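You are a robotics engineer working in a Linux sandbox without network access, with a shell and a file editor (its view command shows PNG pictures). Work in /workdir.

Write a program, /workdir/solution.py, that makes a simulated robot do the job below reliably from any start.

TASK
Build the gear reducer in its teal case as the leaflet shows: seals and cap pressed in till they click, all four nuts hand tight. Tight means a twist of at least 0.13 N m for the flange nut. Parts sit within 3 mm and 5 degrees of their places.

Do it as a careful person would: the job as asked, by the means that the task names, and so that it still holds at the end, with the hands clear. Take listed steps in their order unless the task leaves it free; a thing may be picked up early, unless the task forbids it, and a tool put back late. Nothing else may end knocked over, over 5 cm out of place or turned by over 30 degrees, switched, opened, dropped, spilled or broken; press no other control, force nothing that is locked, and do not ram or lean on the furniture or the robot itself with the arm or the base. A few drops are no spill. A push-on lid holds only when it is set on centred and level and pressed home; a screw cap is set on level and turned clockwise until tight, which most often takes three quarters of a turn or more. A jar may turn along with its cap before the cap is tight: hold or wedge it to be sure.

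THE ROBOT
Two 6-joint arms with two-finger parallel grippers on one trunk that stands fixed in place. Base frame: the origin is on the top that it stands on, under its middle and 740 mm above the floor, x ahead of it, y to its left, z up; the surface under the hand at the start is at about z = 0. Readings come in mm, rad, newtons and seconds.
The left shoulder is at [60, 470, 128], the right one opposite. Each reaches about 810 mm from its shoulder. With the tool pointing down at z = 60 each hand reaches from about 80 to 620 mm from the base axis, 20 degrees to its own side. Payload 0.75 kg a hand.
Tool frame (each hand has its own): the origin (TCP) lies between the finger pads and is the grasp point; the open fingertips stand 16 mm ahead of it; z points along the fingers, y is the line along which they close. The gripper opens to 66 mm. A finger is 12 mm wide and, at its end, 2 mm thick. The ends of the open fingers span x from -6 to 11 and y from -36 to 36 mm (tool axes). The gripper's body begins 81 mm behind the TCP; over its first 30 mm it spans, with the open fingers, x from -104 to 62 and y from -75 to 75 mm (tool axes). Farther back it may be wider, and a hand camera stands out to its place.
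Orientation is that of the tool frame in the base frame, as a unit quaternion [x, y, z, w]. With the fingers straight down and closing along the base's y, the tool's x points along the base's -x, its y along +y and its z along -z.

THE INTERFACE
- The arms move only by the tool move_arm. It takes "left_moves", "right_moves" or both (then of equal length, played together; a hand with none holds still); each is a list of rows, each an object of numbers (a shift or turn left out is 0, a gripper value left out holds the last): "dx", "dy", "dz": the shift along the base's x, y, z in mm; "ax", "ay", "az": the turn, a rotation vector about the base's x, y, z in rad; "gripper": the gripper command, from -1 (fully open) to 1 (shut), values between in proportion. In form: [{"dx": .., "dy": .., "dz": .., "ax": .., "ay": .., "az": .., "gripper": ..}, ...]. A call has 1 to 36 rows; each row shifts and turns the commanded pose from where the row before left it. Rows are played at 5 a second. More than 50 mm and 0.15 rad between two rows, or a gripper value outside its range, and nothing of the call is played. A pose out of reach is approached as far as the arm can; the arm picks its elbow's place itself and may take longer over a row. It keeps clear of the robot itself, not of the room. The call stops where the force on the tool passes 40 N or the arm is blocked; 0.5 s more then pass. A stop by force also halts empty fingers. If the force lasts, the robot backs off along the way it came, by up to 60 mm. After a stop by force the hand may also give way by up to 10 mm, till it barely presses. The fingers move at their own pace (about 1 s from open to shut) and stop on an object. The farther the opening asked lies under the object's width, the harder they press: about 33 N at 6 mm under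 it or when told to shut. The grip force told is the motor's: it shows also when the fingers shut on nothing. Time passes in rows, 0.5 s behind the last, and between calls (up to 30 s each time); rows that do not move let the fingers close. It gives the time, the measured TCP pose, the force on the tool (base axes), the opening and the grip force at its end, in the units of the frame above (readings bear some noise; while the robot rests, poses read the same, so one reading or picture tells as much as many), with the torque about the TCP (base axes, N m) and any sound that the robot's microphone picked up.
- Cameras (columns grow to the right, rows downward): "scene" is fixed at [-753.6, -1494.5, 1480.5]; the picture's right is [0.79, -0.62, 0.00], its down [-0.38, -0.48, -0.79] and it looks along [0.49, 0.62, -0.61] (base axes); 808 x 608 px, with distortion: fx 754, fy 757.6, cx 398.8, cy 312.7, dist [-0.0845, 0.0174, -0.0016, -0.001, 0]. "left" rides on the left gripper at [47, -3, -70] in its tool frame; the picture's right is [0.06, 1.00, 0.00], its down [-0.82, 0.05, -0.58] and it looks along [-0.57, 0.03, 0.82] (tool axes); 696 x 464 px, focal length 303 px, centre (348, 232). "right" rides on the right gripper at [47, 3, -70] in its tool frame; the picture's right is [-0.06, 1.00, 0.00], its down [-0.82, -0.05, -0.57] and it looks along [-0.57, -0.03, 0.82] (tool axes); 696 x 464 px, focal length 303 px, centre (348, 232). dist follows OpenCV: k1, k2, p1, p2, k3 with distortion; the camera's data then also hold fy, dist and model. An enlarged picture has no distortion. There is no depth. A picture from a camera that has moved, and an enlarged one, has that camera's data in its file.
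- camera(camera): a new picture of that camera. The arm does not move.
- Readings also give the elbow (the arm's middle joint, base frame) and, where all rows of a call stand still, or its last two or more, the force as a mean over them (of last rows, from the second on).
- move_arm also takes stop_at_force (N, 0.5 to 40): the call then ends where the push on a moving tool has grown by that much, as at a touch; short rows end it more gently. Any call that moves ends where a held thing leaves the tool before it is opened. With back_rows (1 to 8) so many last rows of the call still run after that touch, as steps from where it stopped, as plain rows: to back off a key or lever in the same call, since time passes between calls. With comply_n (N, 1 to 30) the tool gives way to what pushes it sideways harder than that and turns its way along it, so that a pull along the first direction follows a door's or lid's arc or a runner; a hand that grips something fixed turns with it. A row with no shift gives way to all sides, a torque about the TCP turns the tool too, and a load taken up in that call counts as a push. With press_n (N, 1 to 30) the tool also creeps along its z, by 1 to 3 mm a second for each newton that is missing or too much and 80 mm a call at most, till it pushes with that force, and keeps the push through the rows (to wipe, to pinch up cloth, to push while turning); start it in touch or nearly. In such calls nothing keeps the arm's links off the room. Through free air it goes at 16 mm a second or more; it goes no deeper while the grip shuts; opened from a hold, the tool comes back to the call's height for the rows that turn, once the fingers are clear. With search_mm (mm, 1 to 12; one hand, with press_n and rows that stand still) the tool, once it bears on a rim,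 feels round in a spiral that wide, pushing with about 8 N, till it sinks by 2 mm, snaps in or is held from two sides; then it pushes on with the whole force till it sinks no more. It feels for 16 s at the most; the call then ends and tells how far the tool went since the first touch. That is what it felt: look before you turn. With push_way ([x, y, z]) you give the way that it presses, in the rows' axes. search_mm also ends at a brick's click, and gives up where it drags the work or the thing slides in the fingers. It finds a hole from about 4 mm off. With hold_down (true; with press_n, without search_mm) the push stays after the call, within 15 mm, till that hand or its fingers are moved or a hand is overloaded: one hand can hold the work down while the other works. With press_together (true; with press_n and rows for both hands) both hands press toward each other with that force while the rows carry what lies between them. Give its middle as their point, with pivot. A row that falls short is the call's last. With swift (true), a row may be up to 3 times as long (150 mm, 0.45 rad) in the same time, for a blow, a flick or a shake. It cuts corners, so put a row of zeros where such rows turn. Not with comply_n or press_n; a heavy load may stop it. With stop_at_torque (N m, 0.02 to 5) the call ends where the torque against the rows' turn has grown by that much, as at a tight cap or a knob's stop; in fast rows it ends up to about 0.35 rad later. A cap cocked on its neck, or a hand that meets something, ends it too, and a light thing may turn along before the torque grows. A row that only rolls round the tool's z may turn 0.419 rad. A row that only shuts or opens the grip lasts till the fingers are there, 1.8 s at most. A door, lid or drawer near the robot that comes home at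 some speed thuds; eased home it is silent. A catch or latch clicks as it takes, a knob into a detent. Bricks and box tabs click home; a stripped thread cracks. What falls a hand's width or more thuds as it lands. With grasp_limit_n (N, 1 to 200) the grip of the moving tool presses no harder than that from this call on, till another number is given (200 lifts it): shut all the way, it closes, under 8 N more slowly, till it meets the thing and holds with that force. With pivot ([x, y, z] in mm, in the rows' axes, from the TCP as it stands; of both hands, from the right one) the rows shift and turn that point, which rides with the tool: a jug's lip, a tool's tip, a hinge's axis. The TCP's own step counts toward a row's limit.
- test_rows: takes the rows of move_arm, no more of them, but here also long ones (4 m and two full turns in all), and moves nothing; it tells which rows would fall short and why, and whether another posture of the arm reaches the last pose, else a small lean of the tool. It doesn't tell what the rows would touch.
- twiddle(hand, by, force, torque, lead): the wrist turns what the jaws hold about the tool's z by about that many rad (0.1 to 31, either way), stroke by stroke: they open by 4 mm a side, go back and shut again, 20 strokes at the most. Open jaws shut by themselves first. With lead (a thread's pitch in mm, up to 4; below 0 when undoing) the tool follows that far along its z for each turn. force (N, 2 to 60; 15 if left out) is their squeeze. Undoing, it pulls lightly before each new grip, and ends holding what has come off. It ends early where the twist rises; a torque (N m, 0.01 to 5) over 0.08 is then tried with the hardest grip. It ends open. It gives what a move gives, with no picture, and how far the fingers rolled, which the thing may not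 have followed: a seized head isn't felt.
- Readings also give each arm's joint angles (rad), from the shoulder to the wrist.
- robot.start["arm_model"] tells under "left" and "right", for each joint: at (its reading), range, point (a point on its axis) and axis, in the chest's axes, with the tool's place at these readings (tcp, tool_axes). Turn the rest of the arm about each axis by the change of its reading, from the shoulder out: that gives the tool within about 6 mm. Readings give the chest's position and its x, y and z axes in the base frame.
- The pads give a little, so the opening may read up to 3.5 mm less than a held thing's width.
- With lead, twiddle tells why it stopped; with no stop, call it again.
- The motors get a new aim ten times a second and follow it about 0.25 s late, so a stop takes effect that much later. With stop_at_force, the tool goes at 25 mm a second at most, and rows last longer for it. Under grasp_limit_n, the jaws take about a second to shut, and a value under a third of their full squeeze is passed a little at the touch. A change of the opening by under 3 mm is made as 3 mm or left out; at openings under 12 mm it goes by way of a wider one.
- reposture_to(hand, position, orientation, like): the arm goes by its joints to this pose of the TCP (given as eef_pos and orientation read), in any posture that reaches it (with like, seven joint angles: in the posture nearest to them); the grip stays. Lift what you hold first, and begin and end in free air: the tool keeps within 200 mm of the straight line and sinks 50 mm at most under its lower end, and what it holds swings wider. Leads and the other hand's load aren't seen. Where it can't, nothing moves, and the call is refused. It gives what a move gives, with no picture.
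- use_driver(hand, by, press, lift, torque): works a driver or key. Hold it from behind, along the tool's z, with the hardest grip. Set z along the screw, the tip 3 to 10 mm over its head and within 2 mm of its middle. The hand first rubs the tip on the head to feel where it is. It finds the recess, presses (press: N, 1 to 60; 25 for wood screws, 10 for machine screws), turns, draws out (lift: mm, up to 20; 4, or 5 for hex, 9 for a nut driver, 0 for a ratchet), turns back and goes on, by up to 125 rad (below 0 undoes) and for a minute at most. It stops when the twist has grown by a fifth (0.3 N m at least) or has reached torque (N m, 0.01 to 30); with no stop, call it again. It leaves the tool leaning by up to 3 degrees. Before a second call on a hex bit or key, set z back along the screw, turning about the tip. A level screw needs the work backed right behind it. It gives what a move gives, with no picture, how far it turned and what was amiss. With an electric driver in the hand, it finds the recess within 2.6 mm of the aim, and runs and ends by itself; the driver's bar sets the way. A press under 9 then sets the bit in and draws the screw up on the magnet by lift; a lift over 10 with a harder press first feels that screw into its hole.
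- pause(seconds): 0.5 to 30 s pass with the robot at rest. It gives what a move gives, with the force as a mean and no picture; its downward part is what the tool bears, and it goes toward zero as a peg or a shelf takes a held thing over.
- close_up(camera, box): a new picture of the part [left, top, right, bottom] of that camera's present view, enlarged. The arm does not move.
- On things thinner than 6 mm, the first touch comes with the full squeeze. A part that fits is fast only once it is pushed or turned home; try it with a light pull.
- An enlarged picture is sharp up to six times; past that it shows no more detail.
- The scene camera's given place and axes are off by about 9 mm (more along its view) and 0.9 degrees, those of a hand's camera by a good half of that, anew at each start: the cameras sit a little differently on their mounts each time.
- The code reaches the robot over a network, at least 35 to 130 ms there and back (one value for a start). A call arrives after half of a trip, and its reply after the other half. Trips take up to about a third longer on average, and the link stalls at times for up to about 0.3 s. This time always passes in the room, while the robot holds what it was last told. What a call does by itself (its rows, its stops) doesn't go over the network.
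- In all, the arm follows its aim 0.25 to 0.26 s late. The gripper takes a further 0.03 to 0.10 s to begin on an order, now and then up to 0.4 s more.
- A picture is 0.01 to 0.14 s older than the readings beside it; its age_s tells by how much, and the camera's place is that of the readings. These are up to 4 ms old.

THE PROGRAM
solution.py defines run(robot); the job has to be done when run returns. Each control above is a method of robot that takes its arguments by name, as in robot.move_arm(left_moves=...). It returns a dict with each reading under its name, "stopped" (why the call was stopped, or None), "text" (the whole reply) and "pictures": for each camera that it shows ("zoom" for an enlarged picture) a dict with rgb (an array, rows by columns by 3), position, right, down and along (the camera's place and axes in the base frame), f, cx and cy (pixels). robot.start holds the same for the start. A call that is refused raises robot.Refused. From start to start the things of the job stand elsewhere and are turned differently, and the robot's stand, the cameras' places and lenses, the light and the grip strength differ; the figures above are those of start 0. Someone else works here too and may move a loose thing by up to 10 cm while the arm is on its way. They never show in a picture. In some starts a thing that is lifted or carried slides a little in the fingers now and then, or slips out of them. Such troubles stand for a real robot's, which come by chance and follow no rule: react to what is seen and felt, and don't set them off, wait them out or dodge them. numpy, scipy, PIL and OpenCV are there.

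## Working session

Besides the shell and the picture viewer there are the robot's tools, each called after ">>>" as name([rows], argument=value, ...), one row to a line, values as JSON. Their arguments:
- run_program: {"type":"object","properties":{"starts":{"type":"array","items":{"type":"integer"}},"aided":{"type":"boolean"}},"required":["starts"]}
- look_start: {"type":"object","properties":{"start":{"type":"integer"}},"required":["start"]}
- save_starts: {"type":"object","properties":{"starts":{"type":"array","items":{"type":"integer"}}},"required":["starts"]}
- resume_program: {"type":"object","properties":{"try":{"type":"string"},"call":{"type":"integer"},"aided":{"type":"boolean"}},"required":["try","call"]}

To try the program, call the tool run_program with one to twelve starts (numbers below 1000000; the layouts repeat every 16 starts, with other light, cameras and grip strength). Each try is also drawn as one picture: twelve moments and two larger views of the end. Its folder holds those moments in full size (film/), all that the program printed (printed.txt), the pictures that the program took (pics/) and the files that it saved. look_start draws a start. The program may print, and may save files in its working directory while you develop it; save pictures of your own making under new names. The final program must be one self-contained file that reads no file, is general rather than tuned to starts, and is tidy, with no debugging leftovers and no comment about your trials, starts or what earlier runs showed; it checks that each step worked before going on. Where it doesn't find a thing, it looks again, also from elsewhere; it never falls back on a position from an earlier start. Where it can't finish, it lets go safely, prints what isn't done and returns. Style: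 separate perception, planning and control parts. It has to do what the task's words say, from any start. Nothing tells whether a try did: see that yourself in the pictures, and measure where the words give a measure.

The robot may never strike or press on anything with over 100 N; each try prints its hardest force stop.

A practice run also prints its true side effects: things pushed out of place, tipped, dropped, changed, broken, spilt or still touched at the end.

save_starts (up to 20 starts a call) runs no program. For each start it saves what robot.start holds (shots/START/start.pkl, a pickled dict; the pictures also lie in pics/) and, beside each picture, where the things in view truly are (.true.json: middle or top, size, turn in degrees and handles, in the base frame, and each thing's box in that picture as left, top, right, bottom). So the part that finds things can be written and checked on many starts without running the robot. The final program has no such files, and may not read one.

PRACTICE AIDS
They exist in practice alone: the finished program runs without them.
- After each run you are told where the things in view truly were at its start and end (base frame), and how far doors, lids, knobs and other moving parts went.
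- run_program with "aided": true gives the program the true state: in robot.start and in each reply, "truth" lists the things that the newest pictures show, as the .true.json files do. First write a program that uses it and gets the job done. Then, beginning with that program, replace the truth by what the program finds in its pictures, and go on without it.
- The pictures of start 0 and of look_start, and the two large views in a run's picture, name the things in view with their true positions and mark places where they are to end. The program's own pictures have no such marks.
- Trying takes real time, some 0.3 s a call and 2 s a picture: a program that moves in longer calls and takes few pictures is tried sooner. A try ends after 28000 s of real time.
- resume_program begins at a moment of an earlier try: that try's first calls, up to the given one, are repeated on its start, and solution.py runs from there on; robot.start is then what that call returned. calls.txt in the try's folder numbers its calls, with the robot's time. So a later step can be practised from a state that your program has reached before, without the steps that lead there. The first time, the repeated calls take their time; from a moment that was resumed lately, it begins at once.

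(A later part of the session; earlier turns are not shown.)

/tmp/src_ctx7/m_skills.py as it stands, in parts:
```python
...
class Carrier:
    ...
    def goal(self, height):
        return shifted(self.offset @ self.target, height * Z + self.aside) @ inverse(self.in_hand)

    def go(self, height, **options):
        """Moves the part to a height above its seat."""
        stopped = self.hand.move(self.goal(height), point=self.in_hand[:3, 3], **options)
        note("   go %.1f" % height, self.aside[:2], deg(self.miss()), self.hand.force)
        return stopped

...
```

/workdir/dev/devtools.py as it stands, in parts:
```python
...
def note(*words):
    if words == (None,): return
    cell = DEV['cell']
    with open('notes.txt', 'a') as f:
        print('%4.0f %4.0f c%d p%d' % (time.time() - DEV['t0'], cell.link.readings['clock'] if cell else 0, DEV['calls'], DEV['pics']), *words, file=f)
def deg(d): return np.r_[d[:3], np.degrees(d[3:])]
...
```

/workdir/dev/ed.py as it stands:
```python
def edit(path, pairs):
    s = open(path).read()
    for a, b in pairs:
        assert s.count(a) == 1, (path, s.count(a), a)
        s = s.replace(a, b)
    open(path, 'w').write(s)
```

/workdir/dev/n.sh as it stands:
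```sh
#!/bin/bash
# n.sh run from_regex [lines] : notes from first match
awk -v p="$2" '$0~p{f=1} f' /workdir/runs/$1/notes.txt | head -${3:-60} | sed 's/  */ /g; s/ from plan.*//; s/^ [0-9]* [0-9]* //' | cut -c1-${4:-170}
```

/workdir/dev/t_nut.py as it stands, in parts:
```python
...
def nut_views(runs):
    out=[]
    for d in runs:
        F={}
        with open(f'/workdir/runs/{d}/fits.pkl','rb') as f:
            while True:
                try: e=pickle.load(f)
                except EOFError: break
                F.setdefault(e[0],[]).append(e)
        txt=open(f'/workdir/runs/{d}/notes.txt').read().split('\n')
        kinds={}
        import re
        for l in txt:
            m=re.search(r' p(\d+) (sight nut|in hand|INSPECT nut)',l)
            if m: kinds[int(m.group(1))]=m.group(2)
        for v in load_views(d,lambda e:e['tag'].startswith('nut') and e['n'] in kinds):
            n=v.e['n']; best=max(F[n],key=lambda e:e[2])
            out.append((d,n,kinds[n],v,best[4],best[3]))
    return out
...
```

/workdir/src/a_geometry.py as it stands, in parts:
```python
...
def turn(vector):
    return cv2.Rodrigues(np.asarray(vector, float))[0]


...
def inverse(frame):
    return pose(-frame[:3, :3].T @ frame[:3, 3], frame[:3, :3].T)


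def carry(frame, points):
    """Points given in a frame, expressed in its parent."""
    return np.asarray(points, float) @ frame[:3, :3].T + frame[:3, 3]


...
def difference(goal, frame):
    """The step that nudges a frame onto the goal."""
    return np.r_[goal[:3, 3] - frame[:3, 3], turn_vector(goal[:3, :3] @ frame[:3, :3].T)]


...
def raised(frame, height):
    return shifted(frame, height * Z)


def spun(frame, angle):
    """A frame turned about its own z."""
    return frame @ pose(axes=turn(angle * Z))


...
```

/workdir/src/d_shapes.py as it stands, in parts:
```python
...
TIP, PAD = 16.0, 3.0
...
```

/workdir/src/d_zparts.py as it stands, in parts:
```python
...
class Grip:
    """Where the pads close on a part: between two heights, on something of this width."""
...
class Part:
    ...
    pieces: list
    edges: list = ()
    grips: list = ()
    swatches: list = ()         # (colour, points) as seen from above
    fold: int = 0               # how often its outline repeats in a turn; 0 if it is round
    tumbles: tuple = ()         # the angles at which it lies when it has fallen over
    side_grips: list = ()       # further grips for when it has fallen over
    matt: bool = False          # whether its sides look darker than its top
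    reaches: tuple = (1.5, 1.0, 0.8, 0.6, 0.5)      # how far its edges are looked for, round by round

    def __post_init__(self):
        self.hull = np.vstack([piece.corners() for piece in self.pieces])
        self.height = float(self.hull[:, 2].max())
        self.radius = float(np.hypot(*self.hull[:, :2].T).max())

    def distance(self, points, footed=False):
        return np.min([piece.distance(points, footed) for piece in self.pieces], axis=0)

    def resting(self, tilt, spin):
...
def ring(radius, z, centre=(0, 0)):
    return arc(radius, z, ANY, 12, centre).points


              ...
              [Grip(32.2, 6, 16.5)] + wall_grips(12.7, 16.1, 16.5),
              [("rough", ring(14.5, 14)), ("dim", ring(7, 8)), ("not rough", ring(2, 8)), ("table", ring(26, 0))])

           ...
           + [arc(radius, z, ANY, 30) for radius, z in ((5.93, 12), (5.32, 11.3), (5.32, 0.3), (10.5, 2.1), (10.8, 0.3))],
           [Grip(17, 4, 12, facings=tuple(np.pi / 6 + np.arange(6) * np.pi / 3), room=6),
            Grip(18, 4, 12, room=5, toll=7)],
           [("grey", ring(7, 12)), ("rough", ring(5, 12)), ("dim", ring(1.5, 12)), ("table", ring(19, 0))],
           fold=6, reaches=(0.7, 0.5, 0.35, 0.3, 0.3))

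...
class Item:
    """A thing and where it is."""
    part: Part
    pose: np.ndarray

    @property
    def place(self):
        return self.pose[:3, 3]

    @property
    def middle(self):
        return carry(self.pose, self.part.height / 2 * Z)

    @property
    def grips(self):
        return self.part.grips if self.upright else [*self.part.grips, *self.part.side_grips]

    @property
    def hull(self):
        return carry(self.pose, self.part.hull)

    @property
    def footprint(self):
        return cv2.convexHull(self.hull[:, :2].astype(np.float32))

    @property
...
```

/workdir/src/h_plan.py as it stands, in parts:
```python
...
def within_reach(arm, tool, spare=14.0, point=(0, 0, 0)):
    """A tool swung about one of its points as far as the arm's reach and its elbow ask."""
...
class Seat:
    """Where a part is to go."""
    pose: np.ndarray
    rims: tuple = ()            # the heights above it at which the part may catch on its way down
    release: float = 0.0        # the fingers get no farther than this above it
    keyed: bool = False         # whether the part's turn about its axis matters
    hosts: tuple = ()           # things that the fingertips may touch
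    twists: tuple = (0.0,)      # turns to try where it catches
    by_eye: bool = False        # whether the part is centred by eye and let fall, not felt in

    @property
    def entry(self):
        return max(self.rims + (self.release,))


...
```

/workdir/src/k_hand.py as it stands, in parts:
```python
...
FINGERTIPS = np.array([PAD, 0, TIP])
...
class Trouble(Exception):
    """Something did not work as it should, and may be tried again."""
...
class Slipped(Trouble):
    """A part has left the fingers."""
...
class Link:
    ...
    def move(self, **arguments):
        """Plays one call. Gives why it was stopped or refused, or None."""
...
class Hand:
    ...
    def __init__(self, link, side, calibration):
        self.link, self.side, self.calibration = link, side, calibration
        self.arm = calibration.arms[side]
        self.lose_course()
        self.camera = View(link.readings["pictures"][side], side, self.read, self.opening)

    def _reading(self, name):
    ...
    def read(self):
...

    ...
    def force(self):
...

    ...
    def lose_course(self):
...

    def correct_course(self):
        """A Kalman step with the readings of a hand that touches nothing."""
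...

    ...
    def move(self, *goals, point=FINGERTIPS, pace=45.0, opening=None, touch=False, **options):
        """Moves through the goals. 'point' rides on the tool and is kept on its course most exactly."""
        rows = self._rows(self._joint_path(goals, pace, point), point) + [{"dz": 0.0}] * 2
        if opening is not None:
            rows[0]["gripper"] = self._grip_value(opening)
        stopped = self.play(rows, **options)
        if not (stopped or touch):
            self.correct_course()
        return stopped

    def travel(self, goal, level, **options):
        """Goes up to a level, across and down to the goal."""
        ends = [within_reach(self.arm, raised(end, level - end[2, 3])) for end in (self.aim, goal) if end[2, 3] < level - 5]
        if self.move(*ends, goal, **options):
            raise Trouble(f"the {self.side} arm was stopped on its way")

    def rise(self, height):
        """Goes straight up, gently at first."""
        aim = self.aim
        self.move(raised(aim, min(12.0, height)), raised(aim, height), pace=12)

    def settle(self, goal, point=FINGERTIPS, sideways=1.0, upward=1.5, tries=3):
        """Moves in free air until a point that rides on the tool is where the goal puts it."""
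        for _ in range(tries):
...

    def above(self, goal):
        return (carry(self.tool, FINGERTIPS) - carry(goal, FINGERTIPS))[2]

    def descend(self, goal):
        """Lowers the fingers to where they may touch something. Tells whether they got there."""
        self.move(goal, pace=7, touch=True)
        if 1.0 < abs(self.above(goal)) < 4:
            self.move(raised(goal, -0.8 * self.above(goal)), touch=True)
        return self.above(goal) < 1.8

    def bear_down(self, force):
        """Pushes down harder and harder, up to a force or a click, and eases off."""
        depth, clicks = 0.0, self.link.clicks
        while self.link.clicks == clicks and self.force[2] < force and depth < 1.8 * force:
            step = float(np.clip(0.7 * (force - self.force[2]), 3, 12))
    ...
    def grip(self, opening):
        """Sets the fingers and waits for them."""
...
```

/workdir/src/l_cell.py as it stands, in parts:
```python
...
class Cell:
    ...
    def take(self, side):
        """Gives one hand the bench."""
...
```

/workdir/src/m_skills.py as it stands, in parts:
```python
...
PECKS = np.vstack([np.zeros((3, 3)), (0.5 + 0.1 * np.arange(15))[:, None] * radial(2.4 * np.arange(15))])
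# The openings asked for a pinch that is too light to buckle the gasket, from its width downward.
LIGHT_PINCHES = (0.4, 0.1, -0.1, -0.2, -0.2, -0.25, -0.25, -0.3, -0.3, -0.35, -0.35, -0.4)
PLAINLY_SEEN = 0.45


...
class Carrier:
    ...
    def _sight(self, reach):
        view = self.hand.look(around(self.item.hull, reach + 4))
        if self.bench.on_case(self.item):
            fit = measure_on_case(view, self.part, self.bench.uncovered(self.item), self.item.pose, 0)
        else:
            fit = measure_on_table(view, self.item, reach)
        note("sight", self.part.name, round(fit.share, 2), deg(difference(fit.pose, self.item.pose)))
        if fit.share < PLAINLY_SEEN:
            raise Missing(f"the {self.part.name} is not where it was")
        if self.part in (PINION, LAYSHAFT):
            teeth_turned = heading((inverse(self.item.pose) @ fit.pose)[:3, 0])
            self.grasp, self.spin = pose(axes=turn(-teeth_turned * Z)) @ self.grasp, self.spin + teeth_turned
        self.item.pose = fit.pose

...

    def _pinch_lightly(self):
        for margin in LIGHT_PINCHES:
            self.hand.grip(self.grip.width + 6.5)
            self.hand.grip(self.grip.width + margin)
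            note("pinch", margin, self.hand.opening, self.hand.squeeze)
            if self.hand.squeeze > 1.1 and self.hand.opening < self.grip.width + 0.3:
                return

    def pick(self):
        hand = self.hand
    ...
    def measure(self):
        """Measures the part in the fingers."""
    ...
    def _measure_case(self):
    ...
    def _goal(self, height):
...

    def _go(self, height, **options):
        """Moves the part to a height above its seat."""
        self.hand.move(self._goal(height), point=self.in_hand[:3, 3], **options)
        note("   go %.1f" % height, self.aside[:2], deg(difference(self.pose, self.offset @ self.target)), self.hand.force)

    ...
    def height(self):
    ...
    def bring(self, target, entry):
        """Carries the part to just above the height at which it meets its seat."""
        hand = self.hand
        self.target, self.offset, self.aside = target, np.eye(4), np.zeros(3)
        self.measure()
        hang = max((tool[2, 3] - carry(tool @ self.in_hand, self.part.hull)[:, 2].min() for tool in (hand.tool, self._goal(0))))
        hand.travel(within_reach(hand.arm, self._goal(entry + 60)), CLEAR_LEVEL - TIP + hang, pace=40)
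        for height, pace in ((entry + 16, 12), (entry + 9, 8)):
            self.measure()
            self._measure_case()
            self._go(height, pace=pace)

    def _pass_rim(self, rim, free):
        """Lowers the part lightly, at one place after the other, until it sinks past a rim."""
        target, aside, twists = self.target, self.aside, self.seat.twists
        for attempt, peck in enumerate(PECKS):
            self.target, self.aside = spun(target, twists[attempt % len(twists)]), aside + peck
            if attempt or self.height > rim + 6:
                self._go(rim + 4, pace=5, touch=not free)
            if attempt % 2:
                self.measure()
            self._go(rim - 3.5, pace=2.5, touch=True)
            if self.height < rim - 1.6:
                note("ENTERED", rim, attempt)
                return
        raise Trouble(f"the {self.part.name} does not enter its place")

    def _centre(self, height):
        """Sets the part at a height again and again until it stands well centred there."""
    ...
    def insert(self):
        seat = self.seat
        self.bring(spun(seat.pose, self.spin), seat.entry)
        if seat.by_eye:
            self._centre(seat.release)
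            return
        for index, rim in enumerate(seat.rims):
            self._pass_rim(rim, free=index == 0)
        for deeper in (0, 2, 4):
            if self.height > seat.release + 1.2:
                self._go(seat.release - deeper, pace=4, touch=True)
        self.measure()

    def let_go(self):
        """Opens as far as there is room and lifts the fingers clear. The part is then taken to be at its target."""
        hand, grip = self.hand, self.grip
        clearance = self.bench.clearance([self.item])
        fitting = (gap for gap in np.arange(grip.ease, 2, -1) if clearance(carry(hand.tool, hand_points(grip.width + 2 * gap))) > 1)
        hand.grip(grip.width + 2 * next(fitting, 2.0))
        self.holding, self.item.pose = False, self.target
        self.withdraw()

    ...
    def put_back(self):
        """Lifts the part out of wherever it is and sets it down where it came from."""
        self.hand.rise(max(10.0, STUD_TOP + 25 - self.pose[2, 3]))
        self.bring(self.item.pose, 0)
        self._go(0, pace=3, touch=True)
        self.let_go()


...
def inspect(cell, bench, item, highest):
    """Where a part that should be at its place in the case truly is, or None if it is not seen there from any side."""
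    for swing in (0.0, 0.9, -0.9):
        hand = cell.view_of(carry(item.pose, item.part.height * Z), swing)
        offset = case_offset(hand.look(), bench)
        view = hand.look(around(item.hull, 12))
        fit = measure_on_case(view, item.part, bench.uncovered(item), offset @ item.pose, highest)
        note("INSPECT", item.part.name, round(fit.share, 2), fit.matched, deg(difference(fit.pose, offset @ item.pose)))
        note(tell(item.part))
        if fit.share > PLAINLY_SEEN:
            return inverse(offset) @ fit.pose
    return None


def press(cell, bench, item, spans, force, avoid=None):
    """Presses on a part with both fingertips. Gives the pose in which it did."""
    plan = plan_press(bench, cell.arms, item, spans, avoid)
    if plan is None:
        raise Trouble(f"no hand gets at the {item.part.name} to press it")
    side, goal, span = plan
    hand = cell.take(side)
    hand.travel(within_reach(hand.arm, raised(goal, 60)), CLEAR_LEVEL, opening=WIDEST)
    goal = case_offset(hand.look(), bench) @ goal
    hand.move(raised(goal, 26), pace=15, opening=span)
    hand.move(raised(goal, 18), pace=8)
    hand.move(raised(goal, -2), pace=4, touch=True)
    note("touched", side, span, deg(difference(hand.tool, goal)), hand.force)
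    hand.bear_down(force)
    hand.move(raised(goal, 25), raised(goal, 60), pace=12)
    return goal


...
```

```bash
cd /workdir; grep -B5 -A2 'left the tool' runs/0[34]*_start*/notes.txt | sed 's/^runs\///; s/\/notes.txt//; s/  */ /g; s/; the commanded.*measured one//' | cut -c1-170 | head -70
```

```text
043_start16-1898 1471 c1021 p308 sight nut 0.58 [-0.51 -0.3 -0.68 -1.57 -1.14 -4.98]
043_start16-1903 1479 c1026 p308 STALLED [-0.38 -0.56 2.13 0.36 -0.2 -0.03]
043_start16-1906 1482 c1029 p309 sight nut 0.52 [ 0.15 0.39 -0.18 0.71 0.21 1.37]
043_start16-1911 1489 c1033 p309 at grasp [ 0.25 -0.1 0.45 0.09 -0.06 0.06]
043_start16-1912 1490 c1034 p309 gripped 16.1 17
043_start16:1913 1491 c1035 p309 >> stopped in row 3 (right hand): the held thing left the tool 
043_start16-1917 1497 c1040 p310 case seen 0.58 436 [ 0.5 -0.33 -0.12 -0.2 0.07 0.02]
043_start16-1919 1497 c1041 p311 INSPECT nut 0.7 60 [-2.16 -1.75 14.08 0.14 -0.07 9.16]
--
043_start16-1920 1497 c1041 p311 PLAN nut [468.63 -71.35 99.57] right 0.0 [12. 0. 30. 40.] 26 True
043_start16-1924 1502 c1044 p312 sight nut 0.62 [ 0.35 0.15 -0.75 -0.84 0.6 0.29]
043_start16-1928 1506 c1047 p313 sight nut 0.54 [ 0.27 -0.03 -0.75 -1.32 -0.69 -29.77]
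043_start16-1930 1511 c1049 p313 at grasp [ 0.42 -0.28 0.05 0.38 0.22 -0.38]
043_start16-1931 1512 c1050 p313 gripped 18.5 17
043_start16:1932 1513 c1051 p313 >> stopped in row 3 (right hand): the held thing left the tool 
043_start16-1937 1520 c1056 p314 case seen 0.59 438 [ 0.76 -0.54 -0.11 -0.22 0.08 0.04]
043_start16-1939 1520 c1057 p315 INSPECT nut 0.67 58 [-2.18 -1.79 14.12 0.09 -0.08 9.55]
--
043_start16-2760 2458 c1561 p405 turned 19.5 [ 0.66 0.21 28.41] 16.1 [-0.1 0.9 11.4] [0.28 0.11 0.04] False
043_start16-2765 2466 c1565 p405 turned 20.5 [ 0.64 -1.26 27.64] 16.1 [-3.8 3.6 0.5] [ 0.03 -0.17 0.05] False
043_start16-2769 2474 c1569 p405 turned 21.6 [ 0.74 -0.66 28. ] 16.1 [-3.7 2.7 3.4] [ 0.07 -0.07 0.04] False
043_start16-2774 2482 c1573 p405 turned 22.6 [ 0.72 -1.22 28.03] 16.1 [-2.5 2. 0.5] [ 0. -0.14 0.06] False
043_start16-2780 2493 c1579 p405 turned 23.7 [ 0.6 -1.17 24.51] 16.1 [-2. 1.1 0.1] [ 0.03 -0.13 0.04] False
043_start16:2784 2501 c1583 p405 >> stopped in row 9 (left hand): the held thing left the tool 
043_start16-2786 2504 c1585 p405 TROUBLE Slipped('the left hand has lost its part')
043_start16-2786 2504 c1585 p405 TROUBLE Missing('no nut is within reach')
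--
043_start19-2510 1923 c1378 p445 PLAN nut [471.14 -69.85 96.98] right 0.0 [ 12. 0. 330. 40.] 26 True
043_start19-2513 1928 c1381 p446 sight nut 0.71 [ 0.2 0.23 -0.05 1.88 -2.19 -6.93]
043_start19-2515 1930 c1384 p447 sight nut 0.72 [-0.07 -0.06 -1.42 0.32 -0.46 0.19]
043_start19-2518 1936 c1388 p447 at grasp [ 0.18 -1.13 0.97 -0.01 0.04 -0.13]
043_start19-2518 1937 c1389 p447 gripped 16.1 17
043_start19:2519 1938 c1390 p447 >> stopped in row 4 (right hand): the held thing left the tool 
043_start19-2523 1943 c1395 p448 case seen 0.55 440 [-0.19 -0.57 -0.23 -0.16 0.11 0.04]
043_start19-2525 1943 c1396 p449 INSPECT nut 0.71 60 [-2.47 -2.07 13.85 -0.44 0.57 13.2 ]
--
043_start28- 419 387 c293 p109 sight sleeve 0.93 [ 1.42 -1.21 -1.21 -0.03 0. 0. ]
043_start28- 421 390 c296 p110 sight sleeve 0.85 [ 0.08 0.19 0.36 0.03 -0.02 0. ]
043_start28- 423 394 c299 p110 at grasp [-1.03 -0.75 -0.81 -0.52 0.28 0.09]
043_start28- 424 395 c300 p110 gripped 30.9 32.2
043_start28- 426 396 c302 p111 in hand 0.75 71 [-0.36 -0.19 0.38 -0.12 -0.29 -0. ] [-0.6 -0.21 0.41 0.08 -0.69 0.09]
043_start28: 428 399 c303 p111 >> stopped in row 6 (right hand): the held thing left the tool heard: thud
043_start28- 432 405 c308 p112 case seen 0.63 708 [ 0.15 -0.2 0.32 0.15 -0.14 0.02]
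043_start28- 433 405 c309 p113 INSPECT sleeve 0.45 34 [-4.27 0.51 3.69 17.14 -1.2 0.01]
--
044_start16- 297 420 c368 p46 CYC 14 7.8 8.0/0.1 8.0/0.0 7.7/0.2 7.7/0.1 7.3/1.1 7.7/0.1 7.7/0.1 7.3/0.2 7.3/1.7 7.3/1.8 7.7/0.1 7.3/2.2 8.8/0.0 7.3/0.8 8.8/0.0 7.7/0.0 8
044_start16- 322 461 c408 p46 CYC 14 7.6 7.3/1.5 7.3/1.4 7.7/0.5 8.0/0.0 8.0/0.0 8.4/0.0 7.3/1.7 8.0/0.0 8.0/0.1 8.0/0.0 7.7/0.0 8.8/0.1 7.3/0.6 8.0/0.0 8.0/0.1 8.0/0.0 8
044_start16- 357 503 c448 p46 CYC 14 7.4 7.3/1.7 7.3/2.2 7.3/2.6 7.3/1.5 7.3/1.7 7.3/1.4 7.7/0.0 7.3/1.3 7.3/0.5 7.3/1.5 7.3/1.1 7.3/1.6 7.3/1.6 7.3/1.6 7.3/2.4 7.3/2.1 7
044_start16- 401 556 c489 p46 CYC 14 7.2 8.0/0.1 7.3/2.3 7.3/2.3 7.3/0.3 7.3/1.9 7.3/1.6 7.3/0.1 7.3/1.3 8.0/0.0 7.3/3.2 7.3/1.3 7.3/0.5 6.6/20.7(7.3/1.2) 7.3/1.2 7.3/2.3
044_start16- 434 604 c531 p46 CYC 14 7.0 7.3/3.3 7.3/1.7 7.3/3.1 7.3/1.9 7.3/1.5 7.3/2.0 6.6/21.3(7.3/0.8) 7.3/1.6 7.3/1.8 7.3/2.1 7.3/2.0 7.3/3.3 7.3/1.9 6.6/20.0(7.3/3.
044_start16: 443 619 c543 p46 >> stopped in row 3 (left hand): the held thing left the tool 
--
044_start22- 240 328 c289 p46 CYC 14 8.3 8.5/0.1 9.2/0.1 7.6/0.5 9.0/0.0 7.9/0.0 9.0/0.1 7.9/0.0 7.9/0.1 7.9/0.0 7.9/0.4 7.7/0.0 8.1/0.2 7.6/0.0 9.2/0.0 8.3/0.0 8.5/0.0 8
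044_start22- 273 367 c329 p46 CYC 14 8.0 8.3/0.3 7.6/1.2 8.5/0.0 8.8/0.0 7.6/0.2 7.6/0.0 9.0/0.0 7.7/0.0 9.0/0.5 7.6/0.1 7.4/1.0 8.8/0.0 7.7/0.1 7.6/0.2 7.6/1.3 7.9/0.0 7
044_start22- 299 406 c369 p46 CYC 14 7.8 7.9/0.0 8.3/0.0 8.6/0.0 7.6/0.0 7.6/1.6 7.4/1.8 8.6/0.0 7.6/1.0 8.5/0.0 7.4/1.5 7.4/1.4 7.4/2.0 8.6/0.0 8.1/0.1 7.7/0.0 7.6/0.6 8
044_start22- 329 446 c409 p46 CYC 14 7.6 7.4/1.2 7.4/1.7 7.7/0.1 7.6/0.7 7.4/2.0 7.4/2.1 7.4/2.0 7.4/1.7 8.5/0.1 8.5/0.3 7.4/1.0 7.4/1.8 7.4/2.1 7.4/2.4 8.8/2.0 7.6/0.0 7
044_start22- 368 493 c450 p46 CYC 14 7.4 7.4/1.2 7.4/2.0 7.4/1.1 7.4/1.8 7.4/1.8 7.7/0.1 8.1/0.0 6.8/20.0(7.6/0.7) 7.4/1.9 7.4/1.9 7.9/0.0 7.6/0.6 7.4/1.1 7.4/1.0 7.4/1.6
044_start22: 383 513 c470 p46 >> stopped in row 1 (left hand): the held thing left the tool 
```

```bash
cd /workdir; dev/n.sh 043_start16 'CHECKPOINT nut 4' 300 150 | grep -E 'strokes|turned|width|INSPECT' | head -40;  dev/n.sh 043_start18 'CHECKPOINT nut 4' 300 150 | grep -E 'strokes|turned|width|INSPECT' | awk 'NR<8||NR%4==0'; grep -h strokes runs/043*/notes.txt | awk '{$1=$2=$3=$4="";print}' | sort | uniq -c
```

```text
2633 2249 c1444 p404 INSPECT nut 0.71 60 [-0.38 0.3 9.09 3.84 -0.04 -1. ]
2634 2251 c1446 p405 strokes left [10. 30.]
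2639 2259 c1451 p405 turned 0.6 [ 0.58 -1.18 28.84] 16.1 [-7.9 7.4 -0.5] [-0.06 -0.12 0.03] False
2645 2271 c1457 p405 turned 1.7 [ 0.71 -2.23 28.85] 16.1 [-5.2 3.7 0.4] [-0.02 -0.23 0.02] False
2649 2280 c1463 p405 nut width 20.6
2652 2287 c1469 p405 nut width 20.6
2658 2296 c1475 p405 turned 2.7 [ 0.72 -1.26 31.67] 16.1 [-5.7 4.6 0.6] [-0.07 -0.13 0.04] False
2664 2308 c1482 p405 turned 3.8 [ 0.17 1.64 26.46] 16.1 [-11. 9.6 -5.8] [ 0.03 -0.18 0.03] False
2672 2317 c1488 p405 nut width 20.3
2680 2325 c1494 p405 nut width 20.3
2681 2328 c1497 p405 nut width 0.0
2687 2339 c1504 p405 turned 4.8 [ 0.65 -0.59 30.79] 16.1 [-4.9 5.6 -0.8] [-0.09 -0.17 0.04] False
2693 2348 c1509 p405 turned 5.9 [ 0.76 -1.33 31.16] 16.1 [-4.5 5.2 0. ] [-0.03 -0.22 0.04] False
2698 2356 c1513 p405 turned 6.9 [ 0.66 -0.8 30.76] 16.1 [-5.2 3.9 -0.1] [ 0.02 -0.22 0.05] False
2703 2365 c1517 p405 turned 7.9 [ 0.66 -1.63 31.36] 16.1 [-2.8 3.1 -0.4] [-0.07 -0.23 0.03] False
2708 2374 c1521 p405 turned 9.0 [ 0.64 -0.88 31.05] 16.1 [ 2.2 -2.7 9.6] [0.2 0. 0. ] False
2713 2382 c1525 p405 turned 10.0 [ 0.77 -1.03 30.74] 16.1 [-5.4 4. 0.2] [-0.06 -0.2 0.04] False
2719 2391 c1529 p405 turned 11.1 [ 0.74 -0.98 30.93] 16.1 [-2.3 2.8 1.4] [ 0.06 -0.08 0.01] False
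2724 2399 c1533 p405 turned 12.1 [ 0.53 -0.36 30.3 ] 16.1 [-4.3 3.7 2.7] [ 0.04 -0.03 0.06] False
2729 2408 c1537 p405 turned 13.2 [ 0.64 -1.17 29.65] 16.1 [-5.6 5. 0.4] [-0.03 -0.16 0.04] False
2735 2416 c1541 p405 turned 14.2 [ 0.62 -1.55 29.76] 16.1 [ 1.3 -1. 3.5] [-0.04 -0.03 0.08] False
2739 2424 c1545 p405 turned 15.3 [ 0.56 -0.29 29.95] 16.1 [-6.8 8.2 -0.2] [ 0.01 -0.15 0.06] False
2745 2433 c1549 p405 turned 16.3 [ 0.65 -1.18 29.05] 16.1 [-4. 3.9 0.5] [-0.05 -0.23 0.05] False
2750 2441 c1553 p405 turned 17.4 [ 0.84 -1.16 28.95] 16.1 [-5.1 4.2 -0.2] [-0.12 -0.11 0.02] False
2755 2450 c1557 p405 turned 18.4 [ 0.52 -1.12 28.75] 16.1 [-2.3 3. 0.9] [-0.15 -0.16 0.06] False
2760 2458 c1561 p405 turned 19.5 [ 0.66 0.21 28.41] 16.1 [-0.1 0.9 11.4] [0.28 0.11 0.04] False
2765 2466 c1565 p405 turned 20.5 [ 0.64 -1.26 27.64] 16.1 [-3.8 3.6 0.5] [ 0.03 -0.17 0.05] False
2769 2474 c1569 p405 turned 21.6 [ 0.74 -0.66 28. ] 16.1 [-3.7 2.7 3.4] [ 0.07 -0.07 0.04] False
2774 2482 c1573 p405 turned 22.6 [ 0.72 -1.22 28.03] 16.1 [-2.5 2. 0.5] [ 0. -0.14 0.06] False
2780 2493 c1579 p405 turned 23.7 [ 0.6 -1.17 24.51] 16.1 [-2. 1.1 0.1] [ 0.03 -0.13 0.04] False
2267 1819 c1176 p347 INSPECT nut 0.73 63 [ -0.21 0.26 8.17 1.42 2.09 -14.02]
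2269 1820 c1178 p348 strokes left [ 2. 60.]
2277 1834 c1186 p348 turned 1.9 [-0.8 -2.65 27.77] 16.1 [-5.5 5.5 1. ] [-0.17 -0.15 -0.02] False
2284 1847 c1191 p348 turned 4.0 [-0.8 -2.35 26.79] 16.4 [ 0.7 -1.4 11.4] [0.13 0.03 0.02] False
2291 1859 c1195 p348 turned 6.0 [-0.27 -1.74 26.37] 16.1 [-5.6 7.1 0.6] [-0.1 -0.22 0.03] False
2299 1871 c1199 p348 turned 8.1 [-0.71 -2.87 26.95] 16.1 [-1.7 0.9 1.8] [-0.08 -0.19 0.01] False
2305 1882 c1203 p348 turned 10.2 [-0.38 -1.85 24.16] 16.1 [-1.2 1.9 3.6] [ 0.06 -0.11 0.04] False
2312 1893 c1207 p348 turned 12.3 [-0.08 -1.16 23.99] 16.1 [-5.7 7. 0.5] [ 0.01 -0.3 0.04] False
2338 1939 c1223 p348 turned 20.7 [-0.69 -2.57 22.11] 16.4 [-2. 1.4 -0.1] [-0.15 -0.32 0.03] False
2408 1992 c1245 p348 turned 29.1 [-0.66 -2.66 19.58] 16.4 [-5.4 6.2 0.2] [-0.23 -0.28 0.05] False
2502 2042 c1265 p348 turned 37.5 [-0.07 -1.47 16.93] 16.1 [-2.9 2.9 -3.3] [-0.13 -0.43 0.02] False
      7     strokes left [ 0. 120.]
      1     strokes left [ 2. 60.]
      2     strokes left [10. 30.]
      9     strokes right [ 0. 120.]
      2     strokes right [ 8. 60.]
```

```bash
cd /workdir; grep -B2 -A1 'was blocked' runs/043_start*/notes.txt | sed 's/^runs\///; s/\/notes.txt//; s/  */ /g; s/; the commanded.*measured one//' | cut -c1-150 | head -40; grep -h ENTERED runs/043_start*/notes.txt | awk '{k=$6; n[k]++; s[k]=s[k]" "$7} END{for(k in n) print k, s[k]}' | sort -n
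```

```text
043_start16- 632 552 c400 p140 gripped 38.8 38.4
043_start16- 635 554 c402 p141 in hand 0.68 206 [-0.41 0.1 0.46 -0.16 -0.16 -0.16] [-0.01 0. 0. 0.17 -0.25 -0.38]
043_start16: 637 555 c403 p141 >> stopped in row 5 (right hand): the arm was blocked 
043_start16- 640 558 c405 p142 in hand 0.66 202 [ 0.01 0.02 -0.14 -0.1 0.34 0.16] [ 0.01 0.02 -0.14 0.07 0.08 -0.22]
--
043_start18- 394 340 c273 p118 gripped 38.8 38.4
043_start18- 396 341 c275 p119 in hand 0.78 224 [-0.38 -0.19 0.69 0.05 0.02 -0.05] [-1.11 -0.31 -2.8 0.53 -0.04 -0.03]
043_start18: 397 343 c276 p119 >> stopped in row 5 (right hand): the arm was blocked 
043_start18- 400 346 c278 p120 in hand 0.73 211 [ 0.3 -0.22 0.44 -0.06 -0.14 0.07] [-0.81 -0.53 -2.36 0.47 -0.18 0.04]
043_start18: 401 347 c279 p120 >> stopped in row 4 (right hand): the arm was blocked 
043_start18- 403 349 c281 p121 in hand 0.74 213 [-0.13 0.16 -0.12 0.05 0.13 -0.01] [-0.94 -0.37 -2.48 0.53 -0.06 0.04]
043_start18: 404 350 c282 p121 >> stopped in row 4 (right hand): the arm was blocked 
043_start18- 404 350 c282 p121 TROUBLE Trouble('the right arm was stopped on its way')
--
043_start18- 416 367 c295 p125 gripped 38.4 38.4
043_start18- 418 369 c297 p126 in hand 0.77 222 [ 0.15 -0.34 0.32 0.11 -0.01 -0.05] [-0.25 -0.28 0.4 -0.14 0.16 0.07]
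043_start18: 419 370 c298 p126 >> stopped in row 4 (right hand): the arm was blocked 
043_start18- 423 373 c300 p127 in hand 0.74 216 [ 0.1 -0.18 -0.1 0.14 -0.02 0. ] [-0.15 -0.45 0.31 0. 0.14 0.07]
043_start18: 425 375 c301 p127 >> stopped in row 5 (right hand): the arm was blocked 
043_start18- 427 377 c303 p128 in hand 0.75 218 [-0.35 0.07 0.1 -0.11 -0. 0.13] [-0.5 -0.38 0.41 -0.1 0.14 0.2 ]
--
043_start25-1068 842 c676 p240 go 12.0 [0. 0.] [ 0.94 1.38 12.09 0.12 -0.21 -0.06] [-0.2 2.9 8. ]
043_start25-1069 842 c677 p241 in hand 0.6 75 [ 0.58 0.59 -0.62 0.13 1.44 -0.28] [-0.53 0.26 -2.19 0.35 1.58 0.02]
043_start25:1150 850 c680 p241 >> stopped in row 6 (right hand): the arm was blocked (hand on something outside) 
043_start25-1150 850 c680 p241 TROUBLE Trouble('the right arm was stopped on its way')
--
043_start29- 415 342 c241 p98 gripped 38.4 38.4
043_start29- 418 343 c243 p99 in hand 0.71 220 [-0.42 0.03 0.14 -0.05 -0.02 -0.19] [ 1.77 -0.03 0.83 0.18 -0.05 -0.23]
043_start29: 419 345 c244 p99 >> stopped in row 5 (right hand): the arm was blocked 
043_start29- 423 347 c246 p100 in hand 0.67 208 [ 0.21 -0.02 0.43 -0.13 0.45 0.16] [ 1.98 -0.05 1.26 0.04 0.4 -0.07]
5.5  0 0 0 0 9 0
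6.9  1 0 0 0 0 0 0 0 0 0 0 0 0 0 0 0 0 0 0 0 1 0 0 0 0 0 0
10  0 0 0 0 0 0 0 0 0 0 0 0 7 1 0
11  0 2 1 0 0 1 5 0
13  1 0 0 1 0 0 0 0 0 0
16  0 1 0 0 0 0 0
17  1 1 2 0 0 0
17.5  0 7 8 1 0 1 2 0 0 0 0 0 1 4 0 0 2 0 0 1 2 0 0 0
18.5  0 0 0 3 0
19  7 0 9 0 6 11 5 0
30.5  1 0 1 0 0 0
33.5  0 1 0 0 0 0 0 0
35.5  0 3 0 0 2
46.5  0 1 1 2 0 0
48  0 0 1 0 0 0 0
74  0 4 0 0 0 0 0 1 1 0 1 2 0
```

```bash
cd /workdir; python - <<'E'
exec(open('/workdir/dev/ed.py').read())
edit('src/d_zparts.py',[
('''    reaches: tuple = (1.5, 1.0, 0.8, 0.6, 0.5)      # how far its edges are looked for, round by round
''','''    reaches: tuple = (1.5, 1.0, 0.8, 0.6, 0.5)      # how far its edges are looked for, round by round
    plain: float = 0.45         # the share of its edges that shows in a close view when it is there
'''),
('fold=6, reaches=(0.7, 0.5, 0.35, 0.3, 0.3))','fold=6, reaches=(0.7, 0.5, 0.35, 0.3, 0.3), plain=0.58)'),
('''("not rough", ring(2, 8)), ("table", ring(26, 0))])''','''("not rough", ring(2, 8)), ("table", ring(26, 0))],
              plain=0.55)'''),
('''[Grip(17, 4, 12, facings''','''[Grip(17, 4.5, 12, facings'''),
])
edit('src/k_hand.py',[
('''        self.lose_course()
        self.camera =''','''        self.lose_course()
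        self.unloaded = 0.0         # the highest upward force read in free air hereabouts
        self.camera ='''),
('''            self.correct_course()
        return stopped

    def travel(self, goal, level, **options):
        """Goes up to a level, across and down to the goal."""
        ends = [within_reach(self.arm, raised(end, level - end[2, 3])) for end in (self.aim, goal) if end[2, 3] < level - 5]
        if self.move(*ends, goal, **options):
            raise Trouble(f"the {self.side} arm was stopped on its way")
''','''            self.correct_course()
            self.unloaded = max(self.unloaded, self.force[2])
        return stopped

    def travel(self, goal, level, pace=45.0, **options):
        """Goes up to a level, across and down to the goal. An arm that falls behind goes on more slowly."""
        for slower in (1.0, 0.5, 0.25):
            ends = [within_reach(self.arm, raised(end, level - end[2, 3])) for end in (self.aim, goal) if end[2, 3] < level - 5]
            stopped = self.move(*ends, goal, pace=slower * pace, **options)
            if not stopped:
                self.unloaded = self.force[2]
                return
            if "blocked" not in stopped or "outside" in stopped:
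                break
        raise Trouble(f"the {self.side} arm was stopped on its way")
'''),
('''    def above(self, goal):
        return (carry(self.tool, FINGERTIPS) - carry(goal, FINGERTIPS))[2]

    def descend(self, goal):
        """Lowers the fingers to where they may touch something. Tells whether they got there."""
        self.move(goal, pace=7, touch=True)
        if 1.0 < abs(self.above(goal)) < 4:
            self.move(raised(goal, -0.8 * self.above(goal)), touch=True)
        return self.above(goal) < 1.8

    def bear_down(self, force):
        """Pushes down harder and harder, up to a force or a click, and eases off."""
        depth, clicks = 0.0, self.link.clicks
''','''    def above(self, goal, point=FINGERTIPS):
        return (carry(self.tool, point) - carry(goal, point))[2]

    @property
    def push(self):
        """How hard the tool bears on something below it."""
        return self.force[2] - self.unloaded

    def lower(self, goal, point=FINGERTIPS, pace=4.0, push=5.0):
        """Goes down to a goal, aiming deeper while the joints stay behind, unless it takes more than this push.

        Gives by how much it last aimed deeper.
        """
        deeper = 0.0
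        for _ in range(5):
            self.move(raised(goal, -deeper), point=point, pace=pace, touch=True)
            if self.above(goal, point) < 1.2 or self.push > push:
                break
            deeper += np.clip(self.above(goal, point), 1.5, 6)
        return deeper

    def descend(self, goal):
        """Lowers the fingers to where they may touch something. Tells whether they got there."""
        deeper = self.lower(goal, pace=6)
        if self.above(goal) < -1.2:
            self.move(raised(goal, -deeper - 0.7 * self.above(goal)), touch=True)
        return self.above(goal) < 2.0

    def bear_down(self, force, clicks):
        """Pushes down harder and harder, up to a force or until more than so many clicks are heard, and eases off."""
        depth = 0.0
'''),
])
edit('src/m_skills.py',[
('''# The openings asked for a pinch that is too light to buckle the gasket, from its width downward.
LIGHT_PINCHES = (0.4, 0.1, -0.1, -0.2, -0.2, -0.25, -0.25, -0.3, -0.3, -0.35, -0.35, -0.4)
PLAINLY_SEEN = 0.45
''','''# By how much the opening that is asked exceeds the gasket's width, pinch after pinch. Any less may buckle it.
LIGHT_PINCHES = (0.3,) * 15 + (0.2,) * 10 + (0.1,) * 15
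'''),
('''        if fit.share < PLAINLY_SEEN:
            raise Missing''','''        if fit.share < self.part.plain:
            raise Missing'''),
('''    def _pinch_lightly(self):
        for margin in LIGHT_PINCHES:''','''    def _pinch_lightly(self):
        """The fingers never stop quite where they are told, so they close anew until they just hold."""
        for margin in LIGHT_PINCHES:'''),
('''self.hand.opening < self.grip.width + 0.3:
                return
''','''self.hand.opening < self.grip.width + 0.3:
                return
        raise Slipped("the gasket is not between the fingers")
'''),
('''    def _go(self, height, **options):''','''    @property
    def release(self):
        """The height at which the fingers have to let go. It is greater if they hold the part lower than planned."""
        lower = (self.pads - carry(inverse(self.in_hand), FINGERTIPS))[2]
        return self.seat.release + (max(0.0, lower) if self.seat.hemmed else 0.0)

    def _lower(self, height, pace, push):
        """Lowers the part to a height. Tells whether it got there without more than this push."""
        self.hand.lower(self._goal(height), self.in_hand[:3, 3], pace, push)
        note("   low %.1f" % height, self.aside[:2], deg(difference(self.pose, self.offset @ self.target)), self.hand.force, round(self.hand.push, 1))
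        return self.height < height + 2 and self.hand.push < push

    def _go(self, height, **options):'''),
('CLEAR_LEVEL - TIP + hang, pace=40)','CLEAR_LEVEL - TIP + hang,\n                    pace=20 if self.part.radius > 30 else 35)'),
('''    def _pass_rim(self, rim, free):
        """Lowers the part lightly, at one place after the other, until it sinks past a rim."""
        target, aside, twists = self.target, self.aside, self.seat.twists
        for attempt, peck in enumerate(PECKS):
            self.target, self.aside = spun(target, twists[attempt % len(twists)]), aside + peck
            if attempt or self.height > rim + 6:
                self._go(rim + 4, pace=5, touch=not free)
            if attempt % 2:
                self.measure()
            self._go(rim - 3.5, pace=2.5, touch=True)
            if self.height < rim - 1.6:
                note("ENTERED", rim, attempt)
                return
        raise Trouble(f"the {self.part.name} does not enter its place")
''','''    def _slide_in(self, start):
        """Lowers the part from a height, lightly at each rim, until it is in or catches. Tells whether it is in."""
        for rim in (rim for rim in self.seat.rims if rim < start):
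            if self.height > rim + 6.5:
                self._lower(rim + 4, pace=5, push=12)
            if not self._lower(max(rim - 3.5, self.release), pace=2.5, push=5) and self.height > rim - 4.5:
                break
        else:
            if self.height > self.release + 1.2:
                self._lower(self.release, pace=4, push=9)
        return self.height < self.release + np.clip(self.seat.rims[-1] - 1.6 - self.release, 1.5, 3.5)

    def _feel_in(self):
        """Slides the part in. Where it catches, it is lifted a little and tried at another place and turn."""
        seat, target = self.seat, self.target
        start, turns = seat.entry + 4, 0
        for attempt, self.aside in enumerate(PECKS):
            self.target = spun(target, seat.twists[turns % len(seat.twists)])
            if attempt or self.height > start + 2:
                self._go(start, pace=5, touch=start < seat.entry)
            if attempt:
                self.measure()
            if attempt % 6 == 5:
                self._measure_case()
            if self._slide_in(start):
                note("ENTERED", attempt)
                return
            caught = min((rim for rim in seat.rims if rim > self.height - 3), default=seat.entry)
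            start = 4 + (seat.entry if caught > seat.entry - 10 else caught)
            turns += caught < seat.rims[-1] + 10
        raise Trouble(f"the {self.part.name} does not enter its place")
'''),
('''        if seat.by_eye:
            self._centre(seat.release)
            return
        for index, rim in enumerate(seat.rims):
            self._pass_rim(rim, free=index == 0)
        for deeper in (0, 2, 4):
            if self.height > seat.release + 1.2:
                self._go(seat.release - deeper, pace=4, touch=True)
        self.measure()
''','''        if seat.by_eye:
            self._centre(seat.release)
        elif seat.rims:
            self._feel_in()
        else:
            self._lower(seat.release, pace=3, push=5)
'''),
('''        hand.grip(grip.width + 2 * next(fitting, 2.0))
        self.holding''','''        opening = grip.width + 2 * next(fitting, 2.0)
        for _ in range(4):
            if hand.grip(opening) > grip.width + 1.5:
                break
            note("WEDGED", hand.opening)
            hand.rise(3)
        self.holding'''),
('''        self._go(0, pace=3, touch=True)
        self.let_go()''','''        self._lower(0, pace=3, push=5)
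        self.let_go()'''),
('if fit.share > PLAINLY_SEEN:','if fit.share > item.part.plain:'),
('''    hand = cell.take(side)
    hand.travel(within_reach(hand.arm, raised(goal, 60))''','''    hand, clicks = cell.take(side), cell.link.clicks
    hand.travel(within_reach(hand.arm, raised(goal, 60))'''),
('hand.bear_down(force)','hand.bear_down(force, clicks)'),
])
edit('src/h_plan.py',[
('''    by_eye: bool = False ''','''    hemmed: bool = False        # whether fingers that go below the release would be wedged in beside the part
    by_eye: bool = False '''),
])
E
grep -n 'def _over' -A4 src/m_skills.py
```

```text
49:    def _over(self, height):
50-        """The tool's pose with its fingertips so far from touching the part."""
51-        return raised(self.at_part, (self.part.height - self.grip.low if self.item.upright else 18) + height)
52-
53-    def _sight(self, reach):
```

```bash
cd /workdir; grep -h -B1 -A1 ' twist ' runs/043_start{18,29}/notes.txt | sed 's/  */ /g; s/^ *[0-9]* [0-9]* //; s/; the commanded.*//' | cut -c1-120 | head -48
```

```text
c877 p292 >> stopped in row 4 (right hand): the torque grew by the amount asked
c878 p292 twist 0.04 0.01 [-0.23 0.01 0.19] 0.1 16.1
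c879 p292 twist 0.08 0.037 [-0.19 -0.02 0.3 ] 0.1 16.4
c880 p292 twist 0.12 0.077 [-0.22 -0.05 0.34] 0.1 16.4
c881 p292 twist 0.16 0.119 [-0.17 -0.03 0.4 ] 0.1 16.4
c882 p292 turned 38.0 [-3.15 0.88 20.37] 16.4 [-0.6 0.9 0.5] [ 0.03 -0.06 0.01] True
--
c968 p305 >> stopped in row 3 (right hand): the torque grew by the amount asked
c969 p305 twist 0.04 0.008 [-0.19 0.06 0.09] 0.15 16.1
c970 p305 twist 0.08 0.035 [-0.11 0.1 0.29] 0.15 16.1
c971 p305 twist 0.12 0.07 [-0.15 0.04 0.36] 0.15 16.4
c972 p305 twist 0.16 0.109 [-0.09 0.1 0.45] 0.15 16.4
c973 p305 turned 38.0 [-3.6 2.16 20.99] 16.4 [3.1 4.3 5.4] [-0.14 0.03 0.01] True
--
c1016 p315 >> stopped in row 3 (right hand): the torque grew by the amount asked
c1017 p315 twist 0.04 0.014 [-0.09 -0.05 0.38] 0.0 16.4
c1018 p315 turned 0.3 [ 0.2 0.37 21.86] 16.4 [8.9 4.3 2.8] [-0.12 0.08 0.12] True
--
c1106 p328 >> stopped in row 5 (left hand): the torque grew by the amount asked
c1107 p328 twist 0.04 0.008 [ 0. -0.12 0.15] 0.0 16.1
c1108 p328 twist 0.08 0.037 [-0.01 -0.02 0.27] 0.0 16.1
c1109 p328 turned 38.3 [ 2.88 1.92 19.61] 16.1 [-0.6 3.5 0.8] [-0.11 -0.08 0.03] True
--
c1272 p348 >> stopped in row 5 (left hand): the torque grew by the amount asked
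c1273 p348 twist 0.04 0.011 [0. 0.17 0.1 ] 0.02 16.1
c1274 p348 twist 0.08 0.043 [-0.08 -0.1 0.27] 0.02 16.1
c1275 p348 twist 0.12 0.074 [-0.02 -0.08 0.31] 0.02 16.1
c1276 p348 turned 37.9 [ 1.18 0.03 20.93] 16.1 [-4. 3.1 -8.5] [0. 0. 0.01] True
--
c862 p271 >> stopped in row 5 (right hand): the torque grew by the amount asked
c863 p271 twist 0.04 0.007 [ 0.14 -0.06 0.06] 0.02 16.1
c864 p271 twist 0.08 0.038 [0.02 0.05 0.24] 0.02 16.1
c865 p271 twist 0.12 0.069 [ 0.11 -0.1 0.32] 0.02 16.3
c866 p271 turned 37.8 [-1.98 0.82 19.91] 16.1 [-3.7 -7.8 5.4] [-0.08 -0.04 -0.07] True
--
c956 p286 >> stopped in row 3 (right hand): the torque grew by the amount asked
c957 p286 twist 0.04 0.012 [-0.23 0.09 0.27] 0.11 16.1
c958 p286 twist 0.08 0.047 [-0.14 0.12 0.36] 0.11 16.3
c959 p286 twist 0.12 0.08 [-0.01 -0.01 0.36] 0.11 16.3
c960 p286 twist 0.16 0.126 [0.06 0.02 0.43] 0.11 16.3
c961 p286 turned 38.1 [-1.81 0.57 20.52] 16.3 [0.4 1.1 0.6] [ 0.06 -0.02 0.08] True
--
c1073 p305 >> stopped in row 3 (left hand): the torque grew by the amount asked
c1074 p305 twist 0.04 0.008 [-0.14 0.02 0.16] 0.08 16.1
c1075 p305 twist 0.08 0.049 [-0.21 -0.15 0.29] 0.08 16.1
c1076 p305 twist 0.12 0.084 [-0.2 -0.01 0.37] 0.08 16.1
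c1077 p305 turned 38.1 [ 1.42 1.3 19.45] 16.1 [-0.9 0.8 0. ] [ 0.07 0.06 -0.05] True
--
```

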